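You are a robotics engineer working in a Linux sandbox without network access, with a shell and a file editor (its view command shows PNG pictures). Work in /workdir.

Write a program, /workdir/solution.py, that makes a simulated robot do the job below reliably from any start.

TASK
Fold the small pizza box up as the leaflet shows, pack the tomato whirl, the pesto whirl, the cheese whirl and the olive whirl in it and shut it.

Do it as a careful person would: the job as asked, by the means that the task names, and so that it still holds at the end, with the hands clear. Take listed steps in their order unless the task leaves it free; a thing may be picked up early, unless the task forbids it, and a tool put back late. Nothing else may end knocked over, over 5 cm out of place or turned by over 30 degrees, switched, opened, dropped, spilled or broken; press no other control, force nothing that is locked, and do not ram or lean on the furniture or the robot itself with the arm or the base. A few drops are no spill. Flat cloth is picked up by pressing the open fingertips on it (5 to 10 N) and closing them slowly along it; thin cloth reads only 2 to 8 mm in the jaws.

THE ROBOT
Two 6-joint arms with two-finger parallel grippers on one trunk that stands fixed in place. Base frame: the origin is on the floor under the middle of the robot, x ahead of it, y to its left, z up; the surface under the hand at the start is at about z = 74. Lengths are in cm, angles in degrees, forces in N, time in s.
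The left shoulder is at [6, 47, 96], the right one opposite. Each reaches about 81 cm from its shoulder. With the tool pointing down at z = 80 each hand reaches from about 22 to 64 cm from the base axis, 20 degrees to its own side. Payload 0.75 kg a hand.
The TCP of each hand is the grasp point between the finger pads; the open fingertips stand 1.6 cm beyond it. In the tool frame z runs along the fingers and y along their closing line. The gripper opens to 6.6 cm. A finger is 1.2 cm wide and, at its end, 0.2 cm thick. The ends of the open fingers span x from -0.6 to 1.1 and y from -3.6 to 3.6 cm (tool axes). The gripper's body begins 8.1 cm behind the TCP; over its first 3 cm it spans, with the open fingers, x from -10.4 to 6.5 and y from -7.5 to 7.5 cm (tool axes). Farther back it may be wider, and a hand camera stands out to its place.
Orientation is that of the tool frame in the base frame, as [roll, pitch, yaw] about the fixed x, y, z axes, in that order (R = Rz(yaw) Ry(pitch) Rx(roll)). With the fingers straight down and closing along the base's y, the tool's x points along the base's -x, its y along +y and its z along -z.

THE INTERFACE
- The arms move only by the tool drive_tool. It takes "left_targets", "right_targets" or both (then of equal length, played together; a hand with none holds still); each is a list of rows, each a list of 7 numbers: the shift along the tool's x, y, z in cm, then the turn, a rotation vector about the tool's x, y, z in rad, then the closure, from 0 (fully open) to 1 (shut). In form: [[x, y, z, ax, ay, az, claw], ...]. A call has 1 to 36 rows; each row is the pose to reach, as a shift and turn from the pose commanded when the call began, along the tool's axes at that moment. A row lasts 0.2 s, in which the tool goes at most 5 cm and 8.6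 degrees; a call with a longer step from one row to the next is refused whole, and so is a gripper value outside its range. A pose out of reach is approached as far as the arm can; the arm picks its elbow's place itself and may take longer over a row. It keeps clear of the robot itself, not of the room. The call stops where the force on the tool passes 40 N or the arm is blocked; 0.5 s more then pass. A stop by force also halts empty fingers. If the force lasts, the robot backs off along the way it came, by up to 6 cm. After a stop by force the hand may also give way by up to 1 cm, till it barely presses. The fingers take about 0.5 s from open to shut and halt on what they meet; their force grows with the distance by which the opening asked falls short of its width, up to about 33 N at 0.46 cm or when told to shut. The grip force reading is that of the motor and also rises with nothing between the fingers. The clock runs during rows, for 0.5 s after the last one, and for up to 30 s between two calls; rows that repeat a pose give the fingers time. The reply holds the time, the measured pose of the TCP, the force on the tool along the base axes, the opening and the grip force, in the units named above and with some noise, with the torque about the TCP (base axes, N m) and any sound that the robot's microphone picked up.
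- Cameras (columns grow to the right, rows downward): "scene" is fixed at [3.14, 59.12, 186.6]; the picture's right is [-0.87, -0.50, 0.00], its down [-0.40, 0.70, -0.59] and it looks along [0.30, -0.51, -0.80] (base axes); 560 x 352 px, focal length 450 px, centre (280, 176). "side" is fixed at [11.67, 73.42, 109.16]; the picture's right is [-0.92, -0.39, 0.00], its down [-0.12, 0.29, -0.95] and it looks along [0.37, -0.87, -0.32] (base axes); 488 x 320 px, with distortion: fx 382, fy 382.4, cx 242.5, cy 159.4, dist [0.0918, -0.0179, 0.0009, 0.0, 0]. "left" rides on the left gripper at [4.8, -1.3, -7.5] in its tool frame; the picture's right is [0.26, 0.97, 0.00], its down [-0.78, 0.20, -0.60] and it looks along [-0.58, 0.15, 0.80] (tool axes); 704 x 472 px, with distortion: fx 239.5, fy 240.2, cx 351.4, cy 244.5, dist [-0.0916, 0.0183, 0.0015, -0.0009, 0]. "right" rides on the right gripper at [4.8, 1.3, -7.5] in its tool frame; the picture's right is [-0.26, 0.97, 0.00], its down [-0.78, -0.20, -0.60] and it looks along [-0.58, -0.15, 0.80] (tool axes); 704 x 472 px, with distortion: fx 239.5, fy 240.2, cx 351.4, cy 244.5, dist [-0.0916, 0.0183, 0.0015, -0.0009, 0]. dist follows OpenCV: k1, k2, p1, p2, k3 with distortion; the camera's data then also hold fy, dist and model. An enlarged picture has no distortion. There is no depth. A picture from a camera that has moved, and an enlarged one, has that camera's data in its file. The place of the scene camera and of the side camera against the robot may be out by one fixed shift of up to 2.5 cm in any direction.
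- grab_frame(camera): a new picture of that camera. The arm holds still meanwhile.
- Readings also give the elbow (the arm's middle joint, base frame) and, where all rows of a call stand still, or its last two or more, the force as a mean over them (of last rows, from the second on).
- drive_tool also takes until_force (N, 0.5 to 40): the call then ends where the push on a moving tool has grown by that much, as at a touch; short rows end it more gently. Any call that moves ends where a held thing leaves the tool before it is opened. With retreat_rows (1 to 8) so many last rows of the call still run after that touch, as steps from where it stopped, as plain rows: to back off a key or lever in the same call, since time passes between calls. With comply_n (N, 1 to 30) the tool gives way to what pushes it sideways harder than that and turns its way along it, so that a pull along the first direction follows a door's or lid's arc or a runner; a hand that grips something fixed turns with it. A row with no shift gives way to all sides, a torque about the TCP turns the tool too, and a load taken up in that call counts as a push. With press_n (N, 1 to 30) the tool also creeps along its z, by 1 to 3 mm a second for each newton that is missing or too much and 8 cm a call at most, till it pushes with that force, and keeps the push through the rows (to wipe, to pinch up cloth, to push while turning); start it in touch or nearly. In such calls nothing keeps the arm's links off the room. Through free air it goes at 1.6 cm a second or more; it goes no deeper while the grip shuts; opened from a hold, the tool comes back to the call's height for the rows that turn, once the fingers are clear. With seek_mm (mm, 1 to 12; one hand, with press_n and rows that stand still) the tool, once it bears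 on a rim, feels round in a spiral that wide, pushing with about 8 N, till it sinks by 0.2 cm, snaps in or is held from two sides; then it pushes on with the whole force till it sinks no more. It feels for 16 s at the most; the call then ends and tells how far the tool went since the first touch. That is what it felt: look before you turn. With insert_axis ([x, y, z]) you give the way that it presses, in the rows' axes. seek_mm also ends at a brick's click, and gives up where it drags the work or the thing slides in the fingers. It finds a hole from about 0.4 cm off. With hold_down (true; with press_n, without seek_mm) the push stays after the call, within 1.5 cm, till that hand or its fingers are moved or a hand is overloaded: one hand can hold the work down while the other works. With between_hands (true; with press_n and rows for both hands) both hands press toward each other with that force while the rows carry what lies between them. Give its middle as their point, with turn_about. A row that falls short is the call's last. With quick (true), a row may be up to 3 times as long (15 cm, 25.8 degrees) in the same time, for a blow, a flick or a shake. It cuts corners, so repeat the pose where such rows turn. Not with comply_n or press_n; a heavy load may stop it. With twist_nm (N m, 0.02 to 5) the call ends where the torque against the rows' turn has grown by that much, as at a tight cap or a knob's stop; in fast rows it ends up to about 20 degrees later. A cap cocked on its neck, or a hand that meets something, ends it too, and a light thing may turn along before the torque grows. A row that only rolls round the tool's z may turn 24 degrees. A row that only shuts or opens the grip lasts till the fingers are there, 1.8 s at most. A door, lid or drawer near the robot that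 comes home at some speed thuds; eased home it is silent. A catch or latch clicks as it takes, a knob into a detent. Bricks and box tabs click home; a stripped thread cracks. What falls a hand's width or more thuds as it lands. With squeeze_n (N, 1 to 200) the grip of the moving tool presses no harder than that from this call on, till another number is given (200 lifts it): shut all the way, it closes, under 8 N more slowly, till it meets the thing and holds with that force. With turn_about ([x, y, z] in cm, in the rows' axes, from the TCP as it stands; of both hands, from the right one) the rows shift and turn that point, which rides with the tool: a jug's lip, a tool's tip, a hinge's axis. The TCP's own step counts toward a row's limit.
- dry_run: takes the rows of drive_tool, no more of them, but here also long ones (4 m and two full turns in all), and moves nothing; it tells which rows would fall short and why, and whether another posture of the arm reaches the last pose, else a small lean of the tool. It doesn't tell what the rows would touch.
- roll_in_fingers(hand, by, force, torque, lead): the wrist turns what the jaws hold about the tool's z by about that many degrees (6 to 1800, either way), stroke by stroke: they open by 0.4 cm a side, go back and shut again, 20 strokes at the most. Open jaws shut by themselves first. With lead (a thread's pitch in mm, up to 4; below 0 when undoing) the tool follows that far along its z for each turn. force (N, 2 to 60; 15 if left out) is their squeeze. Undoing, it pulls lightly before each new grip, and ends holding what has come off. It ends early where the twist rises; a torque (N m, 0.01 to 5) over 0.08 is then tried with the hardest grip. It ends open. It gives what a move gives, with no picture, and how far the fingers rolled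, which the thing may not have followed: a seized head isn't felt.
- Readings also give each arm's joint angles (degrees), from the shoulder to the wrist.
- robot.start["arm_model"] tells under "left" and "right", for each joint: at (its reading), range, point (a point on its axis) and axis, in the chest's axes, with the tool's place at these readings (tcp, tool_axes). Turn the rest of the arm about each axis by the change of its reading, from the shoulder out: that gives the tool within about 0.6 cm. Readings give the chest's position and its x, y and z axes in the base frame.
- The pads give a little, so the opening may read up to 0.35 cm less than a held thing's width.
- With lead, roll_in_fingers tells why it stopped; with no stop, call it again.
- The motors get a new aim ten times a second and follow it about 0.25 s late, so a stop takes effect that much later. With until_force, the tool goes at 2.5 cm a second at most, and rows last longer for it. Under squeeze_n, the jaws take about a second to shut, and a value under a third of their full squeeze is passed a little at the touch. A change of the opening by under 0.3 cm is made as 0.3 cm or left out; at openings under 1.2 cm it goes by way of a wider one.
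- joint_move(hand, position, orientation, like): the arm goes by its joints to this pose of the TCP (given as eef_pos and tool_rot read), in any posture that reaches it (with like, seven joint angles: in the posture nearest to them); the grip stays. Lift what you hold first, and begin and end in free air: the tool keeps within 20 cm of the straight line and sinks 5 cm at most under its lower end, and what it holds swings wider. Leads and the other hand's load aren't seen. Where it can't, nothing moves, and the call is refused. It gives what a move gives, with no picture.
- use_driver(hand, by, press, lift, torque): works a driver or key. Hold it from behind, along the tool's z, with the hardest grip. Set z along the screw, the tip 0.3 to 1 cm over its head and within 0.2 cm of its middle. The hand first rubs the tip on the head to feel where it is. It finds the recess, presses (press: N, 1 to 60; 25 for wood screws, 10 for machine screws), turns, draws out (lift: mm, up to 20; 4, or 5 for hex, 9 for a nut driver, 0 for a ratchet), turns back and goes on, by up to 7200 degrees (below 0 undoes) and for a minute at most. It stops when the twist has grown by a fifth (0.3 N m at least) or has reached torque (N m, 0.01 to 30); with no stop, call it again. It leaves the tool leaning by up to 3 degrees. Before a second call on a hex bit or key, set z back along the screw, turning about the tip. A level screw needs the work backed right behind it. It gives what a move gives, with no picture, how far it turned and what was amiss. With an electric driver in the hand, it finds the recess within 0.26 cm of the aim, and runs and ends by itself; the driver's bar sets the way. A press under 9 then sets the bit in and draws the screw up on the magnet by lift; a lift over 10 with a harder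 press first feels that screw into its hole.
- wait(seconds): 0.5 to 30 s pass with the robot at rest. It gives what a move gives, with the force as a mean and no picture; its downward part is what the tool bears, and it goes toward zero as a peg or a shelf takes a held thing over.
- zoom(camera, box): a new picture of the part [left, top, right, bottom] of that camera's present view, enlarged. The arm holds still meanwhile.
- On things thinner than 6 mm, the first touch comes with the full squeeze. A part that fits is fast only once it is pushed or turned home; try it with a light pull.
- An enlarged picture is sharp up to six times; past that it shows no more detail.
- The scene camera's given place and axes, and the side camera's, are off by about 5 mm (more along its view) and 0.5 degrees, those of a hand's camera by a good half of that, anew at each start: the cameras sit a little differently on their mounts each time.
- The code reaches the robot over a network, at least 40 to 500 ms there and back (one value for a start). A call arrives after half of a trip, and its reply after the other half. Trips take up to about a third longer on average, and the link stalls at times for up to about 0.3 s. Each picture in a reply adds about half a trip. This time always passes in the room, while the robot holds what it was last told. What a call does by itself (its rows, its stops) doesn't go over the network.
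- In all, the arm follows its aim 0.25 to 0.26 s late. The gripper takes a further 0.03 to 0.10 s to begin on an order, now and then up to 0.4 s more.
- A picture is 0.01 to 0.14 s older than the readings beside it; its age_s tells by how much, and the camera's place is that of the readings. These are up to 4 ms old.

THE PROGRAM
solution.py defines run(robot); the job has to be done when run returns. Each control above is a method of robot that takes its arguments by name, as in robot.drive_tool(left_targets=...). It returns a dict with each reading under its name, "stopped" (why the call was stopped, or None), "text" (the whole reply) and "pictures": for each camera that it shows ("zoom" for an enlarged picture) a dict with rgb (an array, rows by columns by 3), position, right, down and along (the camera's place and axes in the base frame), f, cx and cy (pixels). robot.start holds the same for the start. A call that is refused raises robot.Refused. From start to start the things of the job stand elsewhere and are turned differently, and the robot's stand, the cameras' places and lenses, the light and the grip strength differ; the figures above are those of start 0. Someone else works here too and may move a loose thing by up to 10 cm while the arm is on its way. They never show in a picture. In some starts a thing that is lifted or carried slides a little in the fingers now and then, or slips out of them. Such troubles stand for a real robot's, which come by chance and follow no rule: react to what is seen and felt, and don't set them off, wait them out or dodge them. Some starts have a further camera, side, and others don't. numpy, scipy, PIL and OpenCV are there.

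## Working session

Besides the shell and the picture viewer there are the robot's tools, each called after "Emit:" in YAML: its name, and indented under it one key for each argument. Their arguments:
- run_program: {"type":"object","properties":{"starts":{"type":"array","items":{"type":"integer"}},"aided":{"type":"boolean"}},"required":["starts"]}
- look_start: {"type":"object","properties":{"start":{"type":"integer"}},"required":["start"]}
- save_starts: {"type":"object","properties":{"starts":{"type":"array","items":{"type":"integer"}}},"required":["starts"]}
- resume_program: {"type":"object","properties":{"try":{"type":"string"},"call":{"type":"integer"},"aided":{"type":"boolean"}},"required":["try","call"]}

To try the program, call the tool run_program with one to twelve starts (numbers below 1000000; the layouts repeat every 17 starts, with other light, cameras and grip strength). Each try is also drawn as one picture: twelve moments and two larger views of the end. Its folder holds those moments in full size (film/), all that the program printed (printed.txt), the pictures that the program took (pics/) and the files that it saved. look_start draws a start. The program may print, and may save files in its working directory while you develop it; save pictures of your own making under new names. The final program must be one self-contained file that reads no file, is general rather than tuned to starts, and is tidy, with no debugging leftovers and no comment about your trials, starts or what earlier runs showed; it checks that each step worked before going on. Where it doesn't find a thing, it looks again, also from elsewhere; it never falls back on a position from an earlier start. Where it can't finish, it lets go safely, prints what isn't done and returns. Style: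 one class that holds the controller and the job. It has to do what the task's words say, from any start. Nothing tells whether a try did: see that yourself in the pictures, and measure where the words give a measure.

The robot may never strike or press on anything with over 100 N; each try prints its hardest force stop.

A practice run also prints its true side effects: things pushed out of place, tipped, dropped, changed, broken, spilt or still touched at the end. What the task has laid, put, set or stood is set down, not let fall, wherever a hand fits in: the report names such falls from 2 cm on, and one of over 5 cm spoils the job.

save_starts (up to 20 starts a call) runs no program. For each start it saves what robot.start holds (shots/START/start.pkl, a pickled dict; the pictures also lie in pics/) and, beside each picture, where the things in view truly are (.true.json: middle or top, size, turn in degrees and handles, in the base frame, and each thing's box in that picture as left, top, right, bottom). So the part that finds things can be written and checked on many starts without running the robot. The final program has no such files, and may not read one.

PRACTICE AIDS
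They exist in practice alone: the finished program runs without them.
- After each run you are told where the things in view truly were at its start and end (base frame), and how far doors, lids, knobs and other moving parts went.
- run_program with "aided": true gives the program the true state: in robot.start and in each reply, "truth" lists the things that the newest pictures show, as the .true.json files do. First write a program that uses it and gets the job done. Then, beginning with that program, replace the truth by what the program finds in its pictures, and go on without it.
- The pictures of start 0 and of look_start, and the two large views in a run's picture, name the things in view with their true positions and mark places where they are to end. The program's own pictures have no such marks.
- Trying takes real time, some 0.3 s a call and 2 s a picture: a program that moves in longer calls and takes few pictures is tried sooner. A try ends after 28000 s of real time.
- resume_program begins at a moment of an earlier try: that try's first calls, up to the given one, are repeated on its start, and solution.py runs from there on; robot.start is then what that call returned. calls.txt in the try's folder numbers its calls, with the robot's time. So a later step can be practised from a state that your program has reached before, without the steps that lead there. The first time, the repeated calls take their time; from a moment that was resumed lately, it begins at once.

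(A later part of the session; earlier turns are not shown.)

Emit:
run_program:
  starts: [1,6,15,2,0,13,12,3]
  aided: true

```text
start 1: the program ran to its end; ended at 994 s after 446 calls; force stops 6, the hardest at 44 N; side effects: none; picture: runs/074_start1/film.png
truly, at the start (base frame, cm): small pizza box middle [41.1, 13.0, 74.1], turned 175.0 degrees; tomato whirl middle [48.4, -27.9, 75.5], turned -99.0 degrees; small pizza box inside top [41.0, 12.9, 74.3], turned 175.0 degrees; pesto whirl middle [47.1, -36.4, 75.5], turned -29.0 degrees; cheese whirl middle [56.9, -29.2, 75.5], turned 41.0 degrees; olive whirl middle [55.6, -37.7, 75.5], turned 111.0 degrees; small pizza box right back ear middle [29.5, 2.7, 74.1], turned to 0.0 degrees (shut 90.0, open 0.0); small pizza box lid flap middle [38.5, -19.0, 74.1], turned to 0.0 degrees (shut 90.0, open 0.0); small pizza box right lid wing middle [29.6, -8.4, 74.1], turned to 0.0 degrees (shut 90.0, open 0.0); small pizza box back wall middle [40.2, 1.9, 74.1], turned to -0.0 degrees (shut 90.0, open 0.0); small pizza box lid middle [39.3, -8.8, 74.1], turned to 0.0 degrees (shut 90.0, open 0.0); small pizza box right side middle [30.4, 13.9, 74.1], turned to -0.0 degrees (shut 90.0, open 0.0); small baking tray middle [52.0, -32.8, 74.5], turned -99.0 degrees; small pizza box left back ear middle [50.8, 1.1, 74.1], turned to 0.0 degrees (shut 90.0, open 0.0); small pizza box left lid wing middle [49.0, -9.9, 74.1], turned to 0.0 degrees (shut 90.0, open 0.0); small pizza box right front ear middle [31.3, 25.1, 74.1], turned to -0.0 degrees (shut 90.0, open 0.0)
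truly, at the end (base frame, cm): small pizza box middle [37.4, 17.4, 74.1], turned 180.0 degrees; tomato whirl middle [48.4, -27.9, 75.5], turned -99.0 degrees; small pizza box inside top [37.4, 17.2, 74.3], turned 180.0 degrees; pesto whirl middle [47.1, -36.4, 75.5], turned -29.0 degrees; cheese whirl middle [56.9, -29.2, 75.5], turned 41.0 degrees; olive whirl middle [55.6, -37.7, 75.5], turned 111.0 degrees; small pizza box inner wall middle [37.5, 26.7, 79.6], turned to 60.3 degrees (shut 90.0, open 0.0); small pizza box wall top middle [37.5, 29.1, 78.5], turned to 50.5 degrees (shut 90.0, open 0.0); small pizza box right front ear middle [31.8, 26.0, 77.1], turned to 84.8 degrees (shut 90.0, open 0.0); small pizza box front wall middle [37.5, 27.6, 76.2], turned to 51.4 degrees (shut 90.0, open 0.0); small pizza box left front ear middle [43.1, 26.0, 77.1], turned to 82.8 degrees (shut 90.0, open 0.0); small pizza box right side middle [28.9, 17.4, 76.7], turned to 81.7 degrees (shut 90.0, open 0.0); small pizza box lid flap middle [37.3, -14.8, 74.2], turned to 0.1 degrees (shut 90.0, open 0.0); small pizza box left side middle [45.9, 17.3, 76.7], turned to 82.4 degrees (shut 90.0, open 0.0); small baking tray middle [52.0, -32.8, 74.5], turned -99.0 degrees; small pizza box right back ear middle [31.7, 8.6, 77.1], turned to 80.2 degrees (shut 90.0, open 0.0)
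truly, parts that move: small pizza box right back ear turns from 90 (shut) to 0 (open) degrees: 0 at the start, -9.3 to 154.4 on the way, 80.2 at the end; small pizza box lid flap turns from 90 (shut) to 0 (open) degrees: 0 at the start, 0 to 0.2 on the way, 0.1 at the end; small pizza box right lid wing turns from 90 (shut) to 0 (open) degrees: 0 at the start, 0 to 0.5 on the way, 0.4 at the end; small pizza box back wall turns from 90 (shut) to 0 (open) degrees: -0 at the start, -1 to 2.8 on the way, 0 at the end; small pizza box lid turns from 90 (shut) to 0 (open) degrees: 0 at the start, 0 to 1.2 on the way, 0 at the end; small pizza box right side turns from 90 (shut) to 0 (open) degrees: -0 at the start, -0 to 139.6 on the way, 81.7 at the end; small pizza box left back ear turns from 90 (shut) to 0 (open) degrees: 0 at the start, -11.4 to 151.7 on the way, 75.7 at the end; small pizza box left lid wing turns from 90 (shut) to 0 (open) degrees: 0 at the start, 0 to 0.3 on the way, 0.3 at the end

start 6: the program ran to its end; ended at 797 s after 401 calls; force stops 2, the hardest at 40 N; side effects: none; picture: runs/074_start6/film.png
truly, at the start (base frame, cm): small pizza box middle [41.1, 9.7, 74.1], turned 151.0 degrees; tomato whirl middle [28.7, -32.3, 75.5], turned -98.0 degrees; small pizza box inside top [41.1, 9.5, 74.3], turned 151.0 degrees; pesto whirl middle [27.5, -40.8, 75.5], turned -28.0 degrees; cheese whirl middle [37.2, -33.5, 75.5], turned 42.0 degrees; olive whirl middle [36.0, -42.0, 75.5], turned 112.0 degrees; small baking tray middle [32.4, -37.2, 74.5], turned -98.0 degrees; small pizza box back wall middle [35.7, -0.1, 74.1], turned to -0.0 degrees (shut 90.0, open 0.0); small pizza box right back ear middle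 [26.4, 5.1, 74.1], turned to 0.0 degrees (shut 90.0, open 0.0); small pizza box right lid wing middle [21.9, -5.1, 74.1], turned to 0.0 degrees (shut 90.0, open 0.0); small pizza box lid middle [30.5, -9.5, 74.1], turned to 0.0 degrees (shut 90.0, open 0.0); small pizza box left lid wing middle [38.8, -14.5, 74.1], turned to 0.0 degrees (shut 90.0, open 0.0); small pizza box left back ear middle [45.1, -5.3, 74.1], turned to 0.0 degrees (shut 90.0, open 0.0); small pizza box right side middle [31.8, 14.9, 74.1], turned to -0.0 degrees (shut 90.0, open 0.0); small pizza box lid flap middle [25.5, -18.4, 74.1], turned to 0.0 degrees (shut 90.0, open 0.0); small pizza box left side middle [50.5, 4.5, 74.1], turned to -0.0 degrees (shut 90.0, open 0.0)
truly, at the end (base frame, cm): small pizza box middle [36.0, 18.6, 74.1], turned -179.0 degrees; tomato whirl middle [28.7, -32.3, 75.5], turned -98.0 degrees; small pizza box inside top [36.0, 18.4, 74.3], turned -179.0 degrees; pesto whirl middle [27.5, -40.8, 75.5], turned -28.0 degrees; cheese whirl middle [37.2, -33.5, 75.5], turned 42.0 degrees; olive whirl middle [36.0, -42.0, 75.5], turned 112.0 degrees; small pizza box inner wall middle [35.8, 28.7, 80.1], turned to 79.2 degrees (shut 90.0, open 0.0); small pizza box wall top middle [35.8, 30.7, 78.4], turned to 15.9 degrees (shut 90.0, open 0.0); small pizza box right front ear middle [29.6, 27.3, 77.5], turned to 81.0 degrees (shut 90.0, open 0.0); small pizza box front wall middle [35.8, 28.9, 76.1], turned to 50.0 degrees (shut 90.0, open 0.0); small pizza box left front ear middle [41.5, 27.5, 77.1], turned to 80.6 degrees (shut 90.0, open 0.0); small baking tray middle [32.4, -37.2, 74.5], turned -98.0 degrees; small pizza box lid flap middle [36.5, -13.5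, 75.8], turned to 0.4 degrees (shut 90.0, open 0.0); small pizza box right side middle [27.0, 18.4, 76.6], turned to 72.0 degrees (shut 90.0, open 0.0); small pizza box left side middle [44.5, 18.7, 76.7], turned to 82.0 degrees (shut 90.0, open 0.0); small pizza box right back ear middle [29.6, 9.0, 77.4], turned to 65.0 degrees (shut 90.0, open 0.0)
truly, parts that move: small pizza box back wall turns from 90 (shut) to 0 (open) degrees: -0 at the start, -1.5 to 26.1 on the way, 5.4 at the end; small pizza box right back ear turns from 90 (shut) to 0 (open) degrees: 0 at the start, -11.2 to 154.1 on the way, 65 at the end; small pizza box right lid wing turns from 90 (shut) to 0 (open) degrees: 0 at the start, 0 to 0.3 on the way, 0.2 at the end; small pizza box lid turns from 90 (shut) to 0 (open) degrees: 0 at the start, -1.7 to 1.2 on the way, -1.7 at the end; small pizza box left lid wing turns from 90 (shut) to 0 (open) degrees: 0 at the start, 0 to 0.3 on the way, 0.3 at the end; small pizza box left back ear turns from 90 (shut) to 0 (open) degrees: 0 at the start, -18.6 to 152.7 on the way, 64.7 at the end; small pizza box right side turns from 90 (shut) to 0 (open) degrees: -0 at the start, -0 to 140.8 on the way, 72 at the end; small pizza box lid flap turns from 90 (shut) to 0 (open) degrees: 0 at the start, 0 to 0.4 on the way, 0.4 at the end

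start 15: the program ran to its end; ended at 78 s after 40 calls; force stops 0; side effects: none; picture: runs/074_start15/film.png
truly, at the start (base frame, cm): small pizza box middle [31.0, 19.3, 74.1], turned -108.0 degrees; tomato whirl middle [56.8, -17.4, 75.5], turned -50.0 degrees; small pizza box inside top [31.1, 19.3, 74.3], turned -108.0 degrees; pesto whirl middle [62.4, -23.9, 75.5], turned 20.0 degrees; cheese whirl middle [63.4, -11.8, 75.5], turned 90.0 degrees; olive whirl middle [68.9, -18.4, 75.5], turned 160.0 degrees; small pizza box right side middle [27.7, 9.1, 74.1], turned to -0.0 degrees (shut 90.0, open 0.0); small pizza box back wall middle [41.7, 15.9, 74.1], turned to -0.0 degrees (shut 90.0, open 0.0); small pizza box right back ear middle [38.3, 5.7, 74.1], turned to 0.0 degrees (shut 90.0, open 0.0); small pizza box front wall middle [20.3, 22.7, 74.1], turned to -0.0 degrees (shut 90.0, open 0.0); small pizza box right front ear middle [17.0, 12.6, 74.1], turned to -0.0 degrees (shut 90.0, open 0.0); small pizza box left side middle [34.3, 29.5, 74.1], turned to -0.0 degrees (shut 90.0, open 0.0); small pizza box left back ear middle [44.9, 26.1, 74.1], turned to 0.0 degrees (shut 90.0, open 0.0); small pizza box wall top middle [17.5, 23.6, 74.1], turned to -0.0 degrees (shut 90.0, open 0.0); small pizza box lid middle [51.8, 12.6, 74.1], turned to 0.0 degrees (shut 90.0, open 0.0); small pizza box right lid wing middle [49.2, 3.3, 74.1], turned to 0.0 degrees (shut 90.0, open 0.0)
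truly, at the end (base frame, cm): small pizza box middle [28.7, 17.9, 74.2], turned -107.0 degrees; tomato whirl middle [56.8, -17.4, 75.5], turned -50.0 degrees; small pizza box inside top [28.8, 17.9, 74.3], turned -107.0 degrees; pesto whirl middle [62.4, -23.9, 75.5], turned 20.0 degrees; cheese whirl middle [63.4, -11.8, 75.5], turned 90.0 degrees; olive whirl middle [68.9, -18.4, 75.5], turned 160.0 degrees; small pizza box left side middle [31.8, 28.2, 74.2], turned to 0.0 degrees (shut 90.0, open 0.0); small pizza box left back ear middle [42.5, 24.9, 74.2], turned to 0.0 degrees (shut 90.0, open 0.0); small pizza box left front ear middle [21.0, 31.4, 74.2], turned to 0.0 degrees (shut 90.0, open 0.0); small pizza box back wall middle [39.4, 14.6, 74.2], turned to -0.0 degrees (shut 90.0, open 0.0); small pizza box front wall middle [17.9, 21.2, 74.2], turned to 0.0 degrees (shut 90.0, open 0.0); small pizza box wall top middle [15.2, 22.1, 74.2], turned to 0.0 degrees (shut 90.0, open 0.0); small pizza box left lid wing middle [52.8, 20.6, 74.1], turned to 0.0 degrees (shut 90.0, open 0.0); small pizza box inner wall middle [12.4, 22.9, 74.2], turned to 0.0 degrees (shut 90.0, open 0.0); small pizza box lid middle [49.6, 11.5, 74.2], turned to 0.0 degrees (shut 90.0, open 0.0); small pizza box right side middle [25.5, 7.7, 74.2], turned to -0.0 degrees (shut 90.0, open 0.0)
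truly, parts that move: small pizza box right side turns from 90 (shut) to 0 (open) degrees: -0 at the start, -0 to 0.1 on the way, -0 at the end; small pizza box back wall turns from 90 (shut) to 0 (open) degrees: -0 at the start, -0 to -0 on the way, -0 at the end; small pizza box right back ear turns from 90 (shut) to 0 (open) degrees: 0 at the start, 0 to 0.1 on the way, 0.1 at the end; small pizza box front wall turns from 90 (shut) to 0 (open) degrees: -0 at the start, -0 to -0 on the way, 0 at the end; small pizza box right front ear turns from 90 (shut) to 0 (open) degrees: -0 at the start, -0 to -0 on the way, 0 at the end; small pizza box left side turns from 90 (shut) to 0 (open) degrees: -0 at the start, -0 to -0 on the way, 0 at the end; small pizza box left back ear turns from 90 (shut) to 0 (open) degrees: 0 at the start, 0 to 0 on the way, 0 at the end; small pizza box wall top turns from 90 (shut) to 0 (open) degrees: -0 at the start, -0 to -0 on the way, 0 at the end

start 2: the program ran to its end; ended at 920 s after 392 calls; force stops 2, the hardest at 40 N; side effects: none; picture: runs/074_start2/film.png
truly, at the start (base frame, cm): small pizza box middle [53.0, 21.6, 74.1], turned 158.0 degrees; tomato whirl middle [44.3, -30.4, 75.5], turned -121.0 degrees; small pizza box inside top [52.9, 21.5, 74.3], turned 158.0 degrees; pesto whirl middle [39.8, -37.8, 75.5], turned -51.0 degrees; cheese whirl middle [51.6, -34.8, 75.5], turned 19.0 degrees; olive whirl middle [47.2, -42.2, 75.5], turned 89.0 degrees; small baking tray middle [45.7, -36.3, 74.5], turned -121.0 degrees; small pizza box right lid wing middle [35.5, 4.8, 74.1], turned to 0.0 degrees (shut 90.0, open 0.0); small pizza box right back ear middle [38.8, 15.4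, 74.1], turned to 0.0 degrees (shut 90.0, open 0.0); small pizza box lid middle [44.6, 1.4, 74.1], turned to 0.0 degrees (shut 90.0, open 0.0); small pizza box lid flap middle [40.7, -8.1, 74.1], turned to 0.0 degrees (shut 90.0, open 0.0); small pizza box back wall middle [48.7, 11.3, 74.1], turned to -0.0 degrees (shut 90.0, open 0.0); small pizza box left lid wing middle [53.4, -2.6, 74.1], turned to 0.0 degrees (shut 90.0, open 0.0); small pizza box right side middle [43.1, 25.7, 74.1], turned to -0.0 degrees (shut 90.0, open 0.0); small pizza box left back ear middle [58.6, 7.2, 74.1], turned to 0.0 degrees (shut 90.0, open 0.0)
truly, at the end (base frame, cm): small pizza box middle [37.4, 22.9, 74.1], turned 180.0 degrees; tomato whirl middle [44.3, -30.4, 75.5], turned -121.0 degrees; small pizza box inside top [37.4, 22.7, 74.3], turned 180.0 degrees; pesto whirl middle [39.8, -37.8, 75.5], turned -51.0 degrees; cheese whirl middle [51.6, -34.8, 75.5], turned 19.0 degrees; olive whirl middle [47.2, -42.2, 75.5], turned 89.0 degrees; small pizza box inner wall middle [37.5, 32.6, 79.8], turned to 73.4 degrees (shut 90.0, open 0.0); small pizza box wall top middle [37.5, 34.8, 78.5], turned to 31.9 degrees (shut 90.0, open 0.0); small pizza box right front ear middle [31.5, 31.6, 77.4], turned to 83.7 degrees (shut 90.0, open 0.0); small pizza box front wall middle [37.5, 33.2, 76.1], turned to 50.8 degrees (shut 90.0, open 0.0); small pizza box left front ear middle [43.3, 31.5, 77.2], turned to 84.8 degrees (shut 90.0, open 0.0); small pizza box right side middle [28.6, 23.0, 76.6], turned to 75.2 degrees (shut 90.0, open 0.0); small pizza box left side middle [46.1, 22.9, 76.7], turned to 78.9 degrees (shut 90.0, open 0.0); small baking tray middle [45.7, -36.3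, 74.5], turned -121.0 degrees; small pizza box lid flap middle [37.2, -9.1, 76.9], turned to 0.1 degrees (shut 90.0, open 0.0); small pizza box right back ear middle [31.1, 13.5, 77.3], turned to 65.6 degrees (shut 90.0, open 0.0)
truly, parts that move: small pizza box right lid wing turns from 90 (shut) to 0 (open) degrees: 0 at the start, 0 to 0.5 on the way, 0.5 at the end; small pizza box right back ear turns from 90 (shut) to 0 (open) degrees: 0 at the start, -7.9 to 150.3 on the way, 65.6 at the end; small pizza box lid turns from 90 (shut) to 0 (open) degrees: 0 at the start, -1.3 to 0.8 on the way, -0.7 at the end; small pizza box lid flap turns from 90 (shut) to 0 (open) degrees: 0 at the start, 0 to 0.2 on the way, 0.1 at the end; small pizza box back wall turns from 90 (shut) to 0 (open) degrees: -0 at the start, -0.8 to 25.7 on the way, 7.2 at the end; small pizza box left lid wing turns from 90 (shut) to 0 (open) degrees: 0 at the start, 0 to 0.6 on the way, 0.4 at the end; small pizza box right side turns from 90 (shut) to 0 (open) degrees: -0 at the start, -0 to 138.9 on the way, 75.2 at the end; small pizza box left back ear turns from 90 (shut) to 0 (open) degrees: 0 at the start, -8.8 to 153.3 on the way, 66.9 at the end

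start 0: the program ran to its end; ended at 1798 s after 949 calls; force stops 5, the hardest at 46 N; side effects: none; picture: runs/074_start0/film.png
truly, at the start (base frame, cm): small pizza box middle [33.2, 11.5, 74.1], turned -151.0 degrees; tomato whirl middle [46.4, -33.0, 75.5], turned -70.0 degrees; small pizza box inside top [33.3, 11.3, 74.3], turned -151.0 degrees; pesto whirl middle [49.4, -41.1, 75.5], turned 0.0 degrees; cheese whirl middle [54.5, -30.1, 75.5], turned 70.0 degrees; olive whirl middle [57.4, -38.1, 75.5], turned 140.0 degrees; small pizza box right back ear middle [29.3, -3.5, 74.1], turned to 0.0 degrees (shut 90.0, open 0.0); small pizza box right side middle [23.8, 6.3, 74.1], turned to -0.0 degrees (shut 90.0, open 0.0); small pizza box back wall middle [38.7, 1.7, 74.1], turned to -0.0 degrees (shut 90.0, open 0.0); small pizza box right lid wing middle [35.6, -12.7, 74.1], turned to 0.0 degrees (shut 90.0, open 0.0); small pizza box lid middle [43.9, -7.6, 74.1], turned to 0.0 degrees (shut 90.0, open 0.0); small pizza box right front ear middle [18.3, 16.1, 74.1], turned to -0.0 degrees (shut 90.0, open 0.0); small pizza box left back ear middle [48.0, 7.0, 74.1], turned to 0.0 degrees (shut 90.0, open 0.0); small pizza box front wall middle [27.7, 21.3, 74.1], turned to -0.0 degrees (shut 90.0, open 0.0); small pizza box left side middle [42.5, 16.7, 74.1], turned to -0.0 degrees (shut 90.0, open 0.0); small pizza box wall top middle [26.3, 23.8, 74.1], turned to -0.0 degrees (shut 90.0, open 0.0)
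truly, at the end (base frame, cm): small pizza box middle [41.9, 8.9, 74.1], turned -174.0 degrees; tomato whirl middle [40.3, 6.1, 75.4], turned -71.0 degrees; small pizza box inside top [41.9, 8.7, 74.3], turned -174.0 degrees; pesto whirl middle [45.8, 6.9, 75.4], turned 12.0 degrees; cheese whirl middle [39.4, 12.3, 75.4], turned 71.0 degrees; olive whirl middle [46.0, 13.6, 75.4], turned 151.0 degrees; small pizza box wall top middle [41.0, 17.2, 79.3], turned to 84.6 degrees (shut 90.0, open 0.0); small pizza box right front ear middle [35.8, 16.6, 76.7], turned to 89.6 degrees (shut 90.0, open 0.0); small pizza box front wall middle [40.9, 17.5, 76.7], turned to 89.5 degrees (shut 90.0, open 0.0); small pizza box inner wall middle [41.0, 16.8, 76.8], turned to 94.5 degrees (shut 90.0, open 0.0); small pizza box left front ear middle [46.2, 17.7, 76.7], turned to 89.6 degrees (shut 90.0, open 0.0); small pizza box right lid wing middle [34.8, 1.0, 85.6], turned to 86.8 degrees (shut 90.0, open 0.0); small pizza box lid middle [42.8, -0.1, 86.0], turned to 55.8 degrees (shut 90.0, open 0.0); small pizza box lid flap middle [42.3, 4.6, 93.4], turned to 76.0 degrees (shut 90.0, open 0.0); small baking tray middle [51.9, -35.6, 74.5], turned -70.0 degrees; small pizza box right side middle [33.7, 8.0, 76.7], turned to 90.1 degrees (shut 90.0, open 0.0)
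truly, parts that move: small pizza box right back ear turns from 90 (shut) to 0 (open) degrees: 0 at the start, -11.4 to 172 on the way, 95.1 at the end; small pizza box right side turns from 90 (shut) to 0 (open) degrees: -0 at the start, -0 to 140 on the way, 90.1 at the end; small pizza box back wall turns from 90 (shut) to 0 (open) degrees: -0 at the start, -0.6 to 90.6 on the way, 53.4 at the end; small pizza box right lid wing turns from 90 (shut) to 0 (open) degrees: 0 at the start, 0 to 170.3 on the way, 86.8 at the end; small pizza box lid turns from 90 (shut) to 0 (open) degrees: 0 at the start, -1.1 to 91.8 on the way, 55.8 at the end; small pizza box right front ear turns from 90 (shut) to 0 (open) degrees: -0 at the start, -11.4 to 151.2 on the way, 89.6 at the end; small pizza box left back ear turns from 90 (shut) to 0 (open) degrees: 0 at the start, -14.6 to 172 on the way, 94.3 at the end; small pizza box front wall turns from 90 (shut) to 0 (open) degrees: -0 at the start, -0 to 90.5 on the way, 89.5 at the end

start 13: the program ran to its end; ended at 1242 s after 603 calls; force stops 4, the hardest at 57 N; side effects: none; picture: runs/074_start13/film.png
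truly, at the start (base frame, cm): small pizza box middle [33.2, 10.9, 74.1], turned -160.0 degrees; tomato whirl middle [32.8, -33.2, 75.5], turned -116.0 degrees; small pizza box inside top [33.2, 10.8, 74.3], turned -160.0 degrees; pesto whirl middle [28.9, -40.9, 75.5], turned -46.0 degrees; cheese whirl middle [40.5, -37.0, 75.5], turned 24.0 degrees; olive whirl middle [36.6, -44.7, 75.5], turned 94.0 degrees; small pizza box right back ear middle [26.9, -3.2, 74.1], turned to 0.0 degrees (shut 90.0, open 0.0); small pizza box back wall middle [37.0, 0.4, 74.1], turned to -0.0 degrees (shut 90.0, open 0.0); small pizza box right side middle [23.1, 7.3, 74.1], turned to 0.0 degrees (shut 90.0, open 0.0); small pizza box right lid wing middle [31.5, -13.3, 74.1], turned to 0.0 degrees (shut 90.0, open 0.0); small pizza box lid middle [40.6, -9.7, 74.1], turned to 0.0 degrees (shut 90.0, open 0.0); small pizza box left back ear middle [47.0, 4.0, 74.1], turned to 0.0 degrees (shut 90.0, open 0.0); small pizza box left side middle [43.3, 14.5, 74.1], turned to -0.0 degrees (shut 90.0, open 0.0); small pizza box right front ear middle [19.3, 17.9, 74.1], turned to -0.0 degrees (shut 90.0, open 0.0); small baking tray middle [34.7, -38.9, 74.5], turned -116.0 degrees; small pizza box left lid wing middle [49.8, -6.8, 74.1], turned to 0.0 degrees (shut 90.0, open 0.0)
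truly, at the end (base frame, cm): small pizza box middle [35.1, 20.4, 74.1], turned 180.0 degrees; tomato whirl middle [32.8, -33.2, 75.5], turned -116.0 degrees; small pizza box inside top [35.1, 20.2, 74.3], turned 180.0 degrees; pesto whirl middle [28.9, -40.9, 75.5], turned -46.0 degrees; cheese whirl middle [40.5, -37.0, 75.5], turned 24.0 degrees; olive whirl middle [36.6, -44.7, 75.5], turned 94.0 degrees; small pizza box inner wall middle [35.1, 29.9, 79.8], turned to 67.6 degrees (shut 90.0, open 0.0); small pizza box wall top middle [35.2, 32.2, 78.5], turned to 39.1 degrees (shut 90.0, open 0.0); small pizza box right front ear middle [29.2, 29.0, 77.3], turned to 84.3 degrees (shut 90.0, open 0.0); small pizza box front wall middle [35.1, 30.6, 76.2], turned to 51.6 degrees (shut 90.0, open 0.0); small pizza box left front ear middle [40.7, 29.1, 77.0], turned to 81.7 degrees (shut 90.0, open 0.0); small pizza box right side middle [26.3, 20.5, 76.6], turned to 76.5 degrees (shut 90.0, open 0.0); small baking tray middle [34.7, -38.9, 74.5], turned -116.0 degrees; small pizza box left side middle [43.5, 20.3, 76.7], turned to 82.8 degrees (shut 90.0, open 0.0); small pizza box lid flap middle [34.8, -11.8, 74.2], turned to 0.2 degrees (shut 90.0, open 0.0); small pizza box right back ear middle [29.0, 11.6, 77.3], turned to 80.1 degrees (shut 90.0, open 0.0)
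truly, parts that move: small pizza box right back ear turns from 90 (shut) to 0 (open) degrees: 0 at the start, -7.2 to 154.5 on the way, 80.1 at the end; small pizza box back wall turns from 90 (shut) to 0 (open) degrees: -0 at the start, -0.7 to 11.6 on the way, 0 at the end; small pizza box right side turns from 90 (shut) to 0 (open) degrees: 0 at the start, 0 to 138.6 on the way, 76.5 at the end; small pizza box right lid wing turns from 90 (shut) to 0 (open) degrees: 0 at the start, 0 to 0.3 on the way, 0.3 at the end; small pizza box lid turns from 90 (shut) to 0 (open) degrees: 0 at the start, 0 to 1 on the way, -0 at the end; small pizza box left back ear turns from 90 (shut) to 0 (open) degrees: 0 at the start, -15.8 to 151.8 on the way, 70.2 at the end; small pizza box left side turns from 90 (shut) to 0 (open) degrees: -0 at the start, -0 to 143.1 on the way, 82.8 at the end; small pizza box right front ear turns from 90 (shut) to 0 (open) degrees: -0 at the start, -7.2 to 152.5 on the way, 84.3 at the end

start 12: the program ran to its end; ended at 945 s after 464 calls; force stops 1, the hardest at 40 N; side effects: none; picture: runs/074_start12/film.png
truly, at the start (base frame, cm): small pizza box middle [49.4, 20.4, 74.1], turned 172.0 degrees; tomato whirl middle [40.5, -30.3, 75.5], turned -88.0 degrees; small pizza box inside top [49.4, 20.2, 74.3], turned 172.0 degrees; pesto whirl middle [40.7, -38.9, 75.5], turned -18.0 degrees; cheese whirl middle [49.1, -30.0, 75.5], turned 52.0 degrees; olive whirl middle [49.3, -38.6, 75.5], turned 122.0 degrees; small pizza box right lid wing middle [36.6, -0.2, 74.1], turned to 0.0 degrees (shut 90.0, open 0.0); small pizza box right back ear middle [37.2, 10.9, 74.1], turned to 0.0 degrees (shut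 90.0, open 0.0); small pizza box lid middle [46.2, -1.3, 74.1], turned to 0.0 degrees (shut 90.0, open 0.0); small pizza box back wall middle [47.8, 9.2, 74.1], turned to -0.0 degrees (shut 90.0, open 0.0); small baking tray middle [44.9, -34.4, 74.5], turned -88.0 degrees; small pizza box lid flap middle [44.7, -11.5, 74.1], turned to 0.0 degrees (shut 90.0, open 0.0); small pizza box right side middle [38.8, 21.9, 74.1], turned to -0.0 degrees (shut 90.0, open 0.0); small pizza box left lid wing middle [55.7, -3.1, 74.1], turned to 0.0 degrees (shut 90.0, open 0.0); small pizza box left back ear middle [58.4, 7.7, 74.1], turned to 0.0 degrees (shut 90.0, open 0.0); small pizza box left side middle [60.0, 18.8, 74.1], turned to -0.0 degrees (shut 90.0, open 0.0)
truly, at the end (base frame, cm): small pizza box middle [36.9, 18.4, 74.1], turned -177.0 degrees; tomato whirl middle [40.5, -30.3, 75.5], turned -88.0 degrees; small pizza box inside top [36.9, 18.2, 74.3], turned -177.0 degrees; pesto whirl middle [40.7, -38.9, 75.5], turned -18.0 degrees; cheese whirl middle [49.1, -30.0, 75.5], turned 52.0 degrees; olive whirl middle [49.3, -38.6, 75.5], turned 122.0 degrees; small pizza box inner wall middle [36.4, 28.2, 79.8], turned to 71.8 degrees (shut 90.0, open 0.0); small pizza box wall top middle [36.3, 30.4, 78.4], turned to 32.6 degrees (shut 90.0, open 0.0); small pizza box right front ear middle [30.5, 26.8, 77.4], turned to 81.5 degrees (shut 90.0, open 0.0); small pizza box front wall middle [36.4, 28.7, 76.1], turned to 49.2 degrees (shut 90.0, open 0.0); small pizza box left front ear middle [42.4, 27.5, 77.3], turned to 79.8 degrees (shut 90.0, open 0.0); small pizza box lid flap middle [38.4, -13.5, 77.6], turned to 0.2 degrees (shut 90.0, open 0.0);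 small pizza box right side middle [28.1, 17.9, 76.6], turned to 74.4 degrees (shut 90.0, open 0.0); small baking tray middle [44.9, -34.4, 74.5], turned -88.0 degrees; small pizza box left side middle [45.7, 18.8, 76.6], turned to 76.4 degrees (shut 90.0, open 0.0); small pizza box right lid wing middle [28.3, -4.2, 76.2], turned to 0.5 degrees (shut 90.0, open 0.0)
truly, parts that move: small pizza box right lid wing turns from 90 (shut) to 0 (open) degrees: 0 at the start, 0 to 0.5 on the way, 0.5 at the end; small pizza box right back ear turns from 90 (shut) to 0 (open) degrees: 0 at the start, -3.4 to 151.2 on the way, 72.6 at the end; small pizza box lid turns from 90 (shut) to 0 (open) degrees: 0 at the start, -1.4 to 1.9 on the way, -0.7 at the end; small pizza box back wall turns from 90 (shut) to 0 (open) degrees: -0 at the start, -0.7 to 29.9 on the way, 9 at the end; small pizza box lid flap turns from 90 (shut) to 0 (open) degrees: 0 at the start, 0 to 0.3 on the way, 0.2 at the end; small pizza box right side turns from 90 (shut) to 0 (open) degrees: -0 at the start, -0 to 135.5 on the way, 74.4 at the end; small pizza box left lid wing turns from 90 (shut) to 0 (open) degrees: 0 at the start, 0 to 0.5 on the way, 0.5 at the end; small pizza box left back ear turns from 90 (shut) to 0 (open) degrees: 0 at the start, -12.1 to 153.7 on the way, 68.7 at the end

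start 3: the program ran to its end; ended at 1497 s after 795 calls; force stops 3, the hardest at 45 N; side effects: none; picture: runs/074_start3/film.png
truly, at the start (base frame, cm): small pizza box middle [38.6, 13.1, 74.1], turned -157.0 degrees; tomato whirl middle [44.8, -29.1, 75.5], turned -89.0 degrees; small pizza box inside top [38.6, 12.9, 74.3], turned -157.0 degrees; pesto whirl middle [44.9, -37.7, 75.5], turned -19.0 degrees; cheese whirl middle [53.4, -29.0, 75.5], turned 51.0 degrees; olive whirl middle [53.5, -37.6, 75.5], turned 121.0 degrees; small baking tray middle [49.2, -33.4, 74.5], turned -89.0 degrees; small pizza box right side middle [28.7, 8.9, 74.1], turned to 0.0 degrees (shut 90.0, open 0.0); small pizza box right back ear middle [33.0, -1.4, 74.1], turned to 0.0 degrees (shut 90.0, open 0.0); small pizza box back wall middle [42.9, 2.7, 74.1], turned to -0.0 degrees (shut 90.0, open 0.0); small pizza box right front ear middle [24.3, 19.3, 74.1], turned to -0.0 degrees (shut 90.0, open 0.0); small pizza box lid flap middle [51.0, -16.6, 74.1], turned to 0.0 degrees (shut 90.0, open 0.0); small pizza box right lid wing middle [38.2, -11.2, 74.1], turned to 0.0 degrees (shut 90.0, open 0.0); small pizza box front wall middle [34.2, 23.4, 74.1], turned to -0.0 degrees (shut 90.0, open 0.0); small pizza box lid middle [47.0, -7.1, 74.1], turned to 0.0 degrees (shut 90.0, open 0.0); small pizza box wall top middle [33.1, 26.1, 74.1], turned to -0.0 degrees (shut 90.0, open 0.0)
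truly, at the end (base frame, cm): small pizza box middle [36.2, 0.4, 74.1], turned -177.0 degrees; tomato whirl middle [34.2, -2.0, 75.4], turned -22.0 degrees; small pizza box inside top [36.2, 0.2, 74.3], turned -177.0 degrees; pesto whirl middle [40.4, -1.6, 75.4], turned -14.0 degrees; cheese whirl middle [33.9, 4.3, 75.4], turned 29.0 degrees; olive whirl middle [40.3, 5.1, 75.4], turned 127.0 degrees; small pizza box right back ear middle [31.3, -8.2, 76.7], turned to 89.5 degrees (shut 90.0, open 0.0); small pizza box back wall middle [36.6, -8.4, 76.7], turned to 87.7 degrees (shut 90.0, open 0.0); small baking tray middle [49.2, -33.4, 74.5], turned -89.0 degrees; small pizza box left back ear middle [41.9, -7.7, 76.7], turned to 89.5 degrees (shut 90.0, open 0.0); small pizza box wall top middle [35.8, 8.7, 79.3], turned to 84.7 degrees (shut 90.0, open 0.0); small pizza box front wall middle [35.8, 9.0, 76.7], turned to 89.5 degrees (shut 90.0, open 0.0); small pizza box inner wall middle [35.9, 8.3, 76.8], turned to 94.5 degrees (shut 90.0, open 0.0); small pizza box lid middle [36.3, -0.4, 78.9], turned to 94.5 degrees (shut 90.0, open 0.0); small pizza box left front ear middle [41.1, 8.9, 76.7], turned to 89.6 degrees (shut 90.0, open 0.0); small pizza box lid flap middle [35.9, 7.9, 76.5], turned to 85.3 degrees (shut 90.0, open 0.0)
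truly, parts that move: small pizza box right side turns from 90 (shut) to 0 (open) degrees: 0 at the start, 0 to 136.3 on the way, 89.7 at the end; small pizza box right back ear turns from 90 (shut) to 0 (open) degrees: 0 at the start, -4 to 172 on the way, 89.5 at the end; small pizza box back wall turns from 90 (shut) to 0 (open) degrees: -0 at the start, -1.2 to 90.7 on the way, 87.7 at the end; small pizza box right front ear turns from 90 (shut) to 0 (open) degrees: -0 at the start, -4 to 150 on the way, 89.6 at the end; small pizza box lid flap turns from 90 (shut) to 0 (open) degrees: 0 at the start, 0 to 133.8 on the way, 85.3 at the end; small pizza box right lid wing turns from 90 (shut) to 0 (open) degrees: 0 at the start, 0 to 166.8 on the way, 88.8 at the end; small pizza box front wall turns from 90 (shut) to 0 (open) degrees: -0 at the start, -0.1 to 90.5 on the way, 89.5 at the end; small pizza box lid turns from 90 (shut) to 0 (open) degrees: 0 at the start, -1 to 94.7 on the way, 94.5 at the end
```

```bash
cd /workdir && ls && wc -l p*.py job.py
```

```text
__pycache__
build.sh
dev.py
e1.py
e2.py
ed.py
ev.py
go
job.py
lg
lg2
mont.py
old
outl.npy
p0_head.py
p1_arm.py
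p2_box.py
p3_see.py
p4_job.py
p5_pack.py
p9_tail.py
pics
runs
shots
sm
solution.py
start0
t1.py
t2.py
t3.py
t4.py
   107 p0_head.py
   223 p1_arm.py
    99 p2_box.py
   350 p3_see.py
   618 p4_job.py
   181 p5_pack.py
     3 p9_tail.py
  1581 job.py
  3162 total
```

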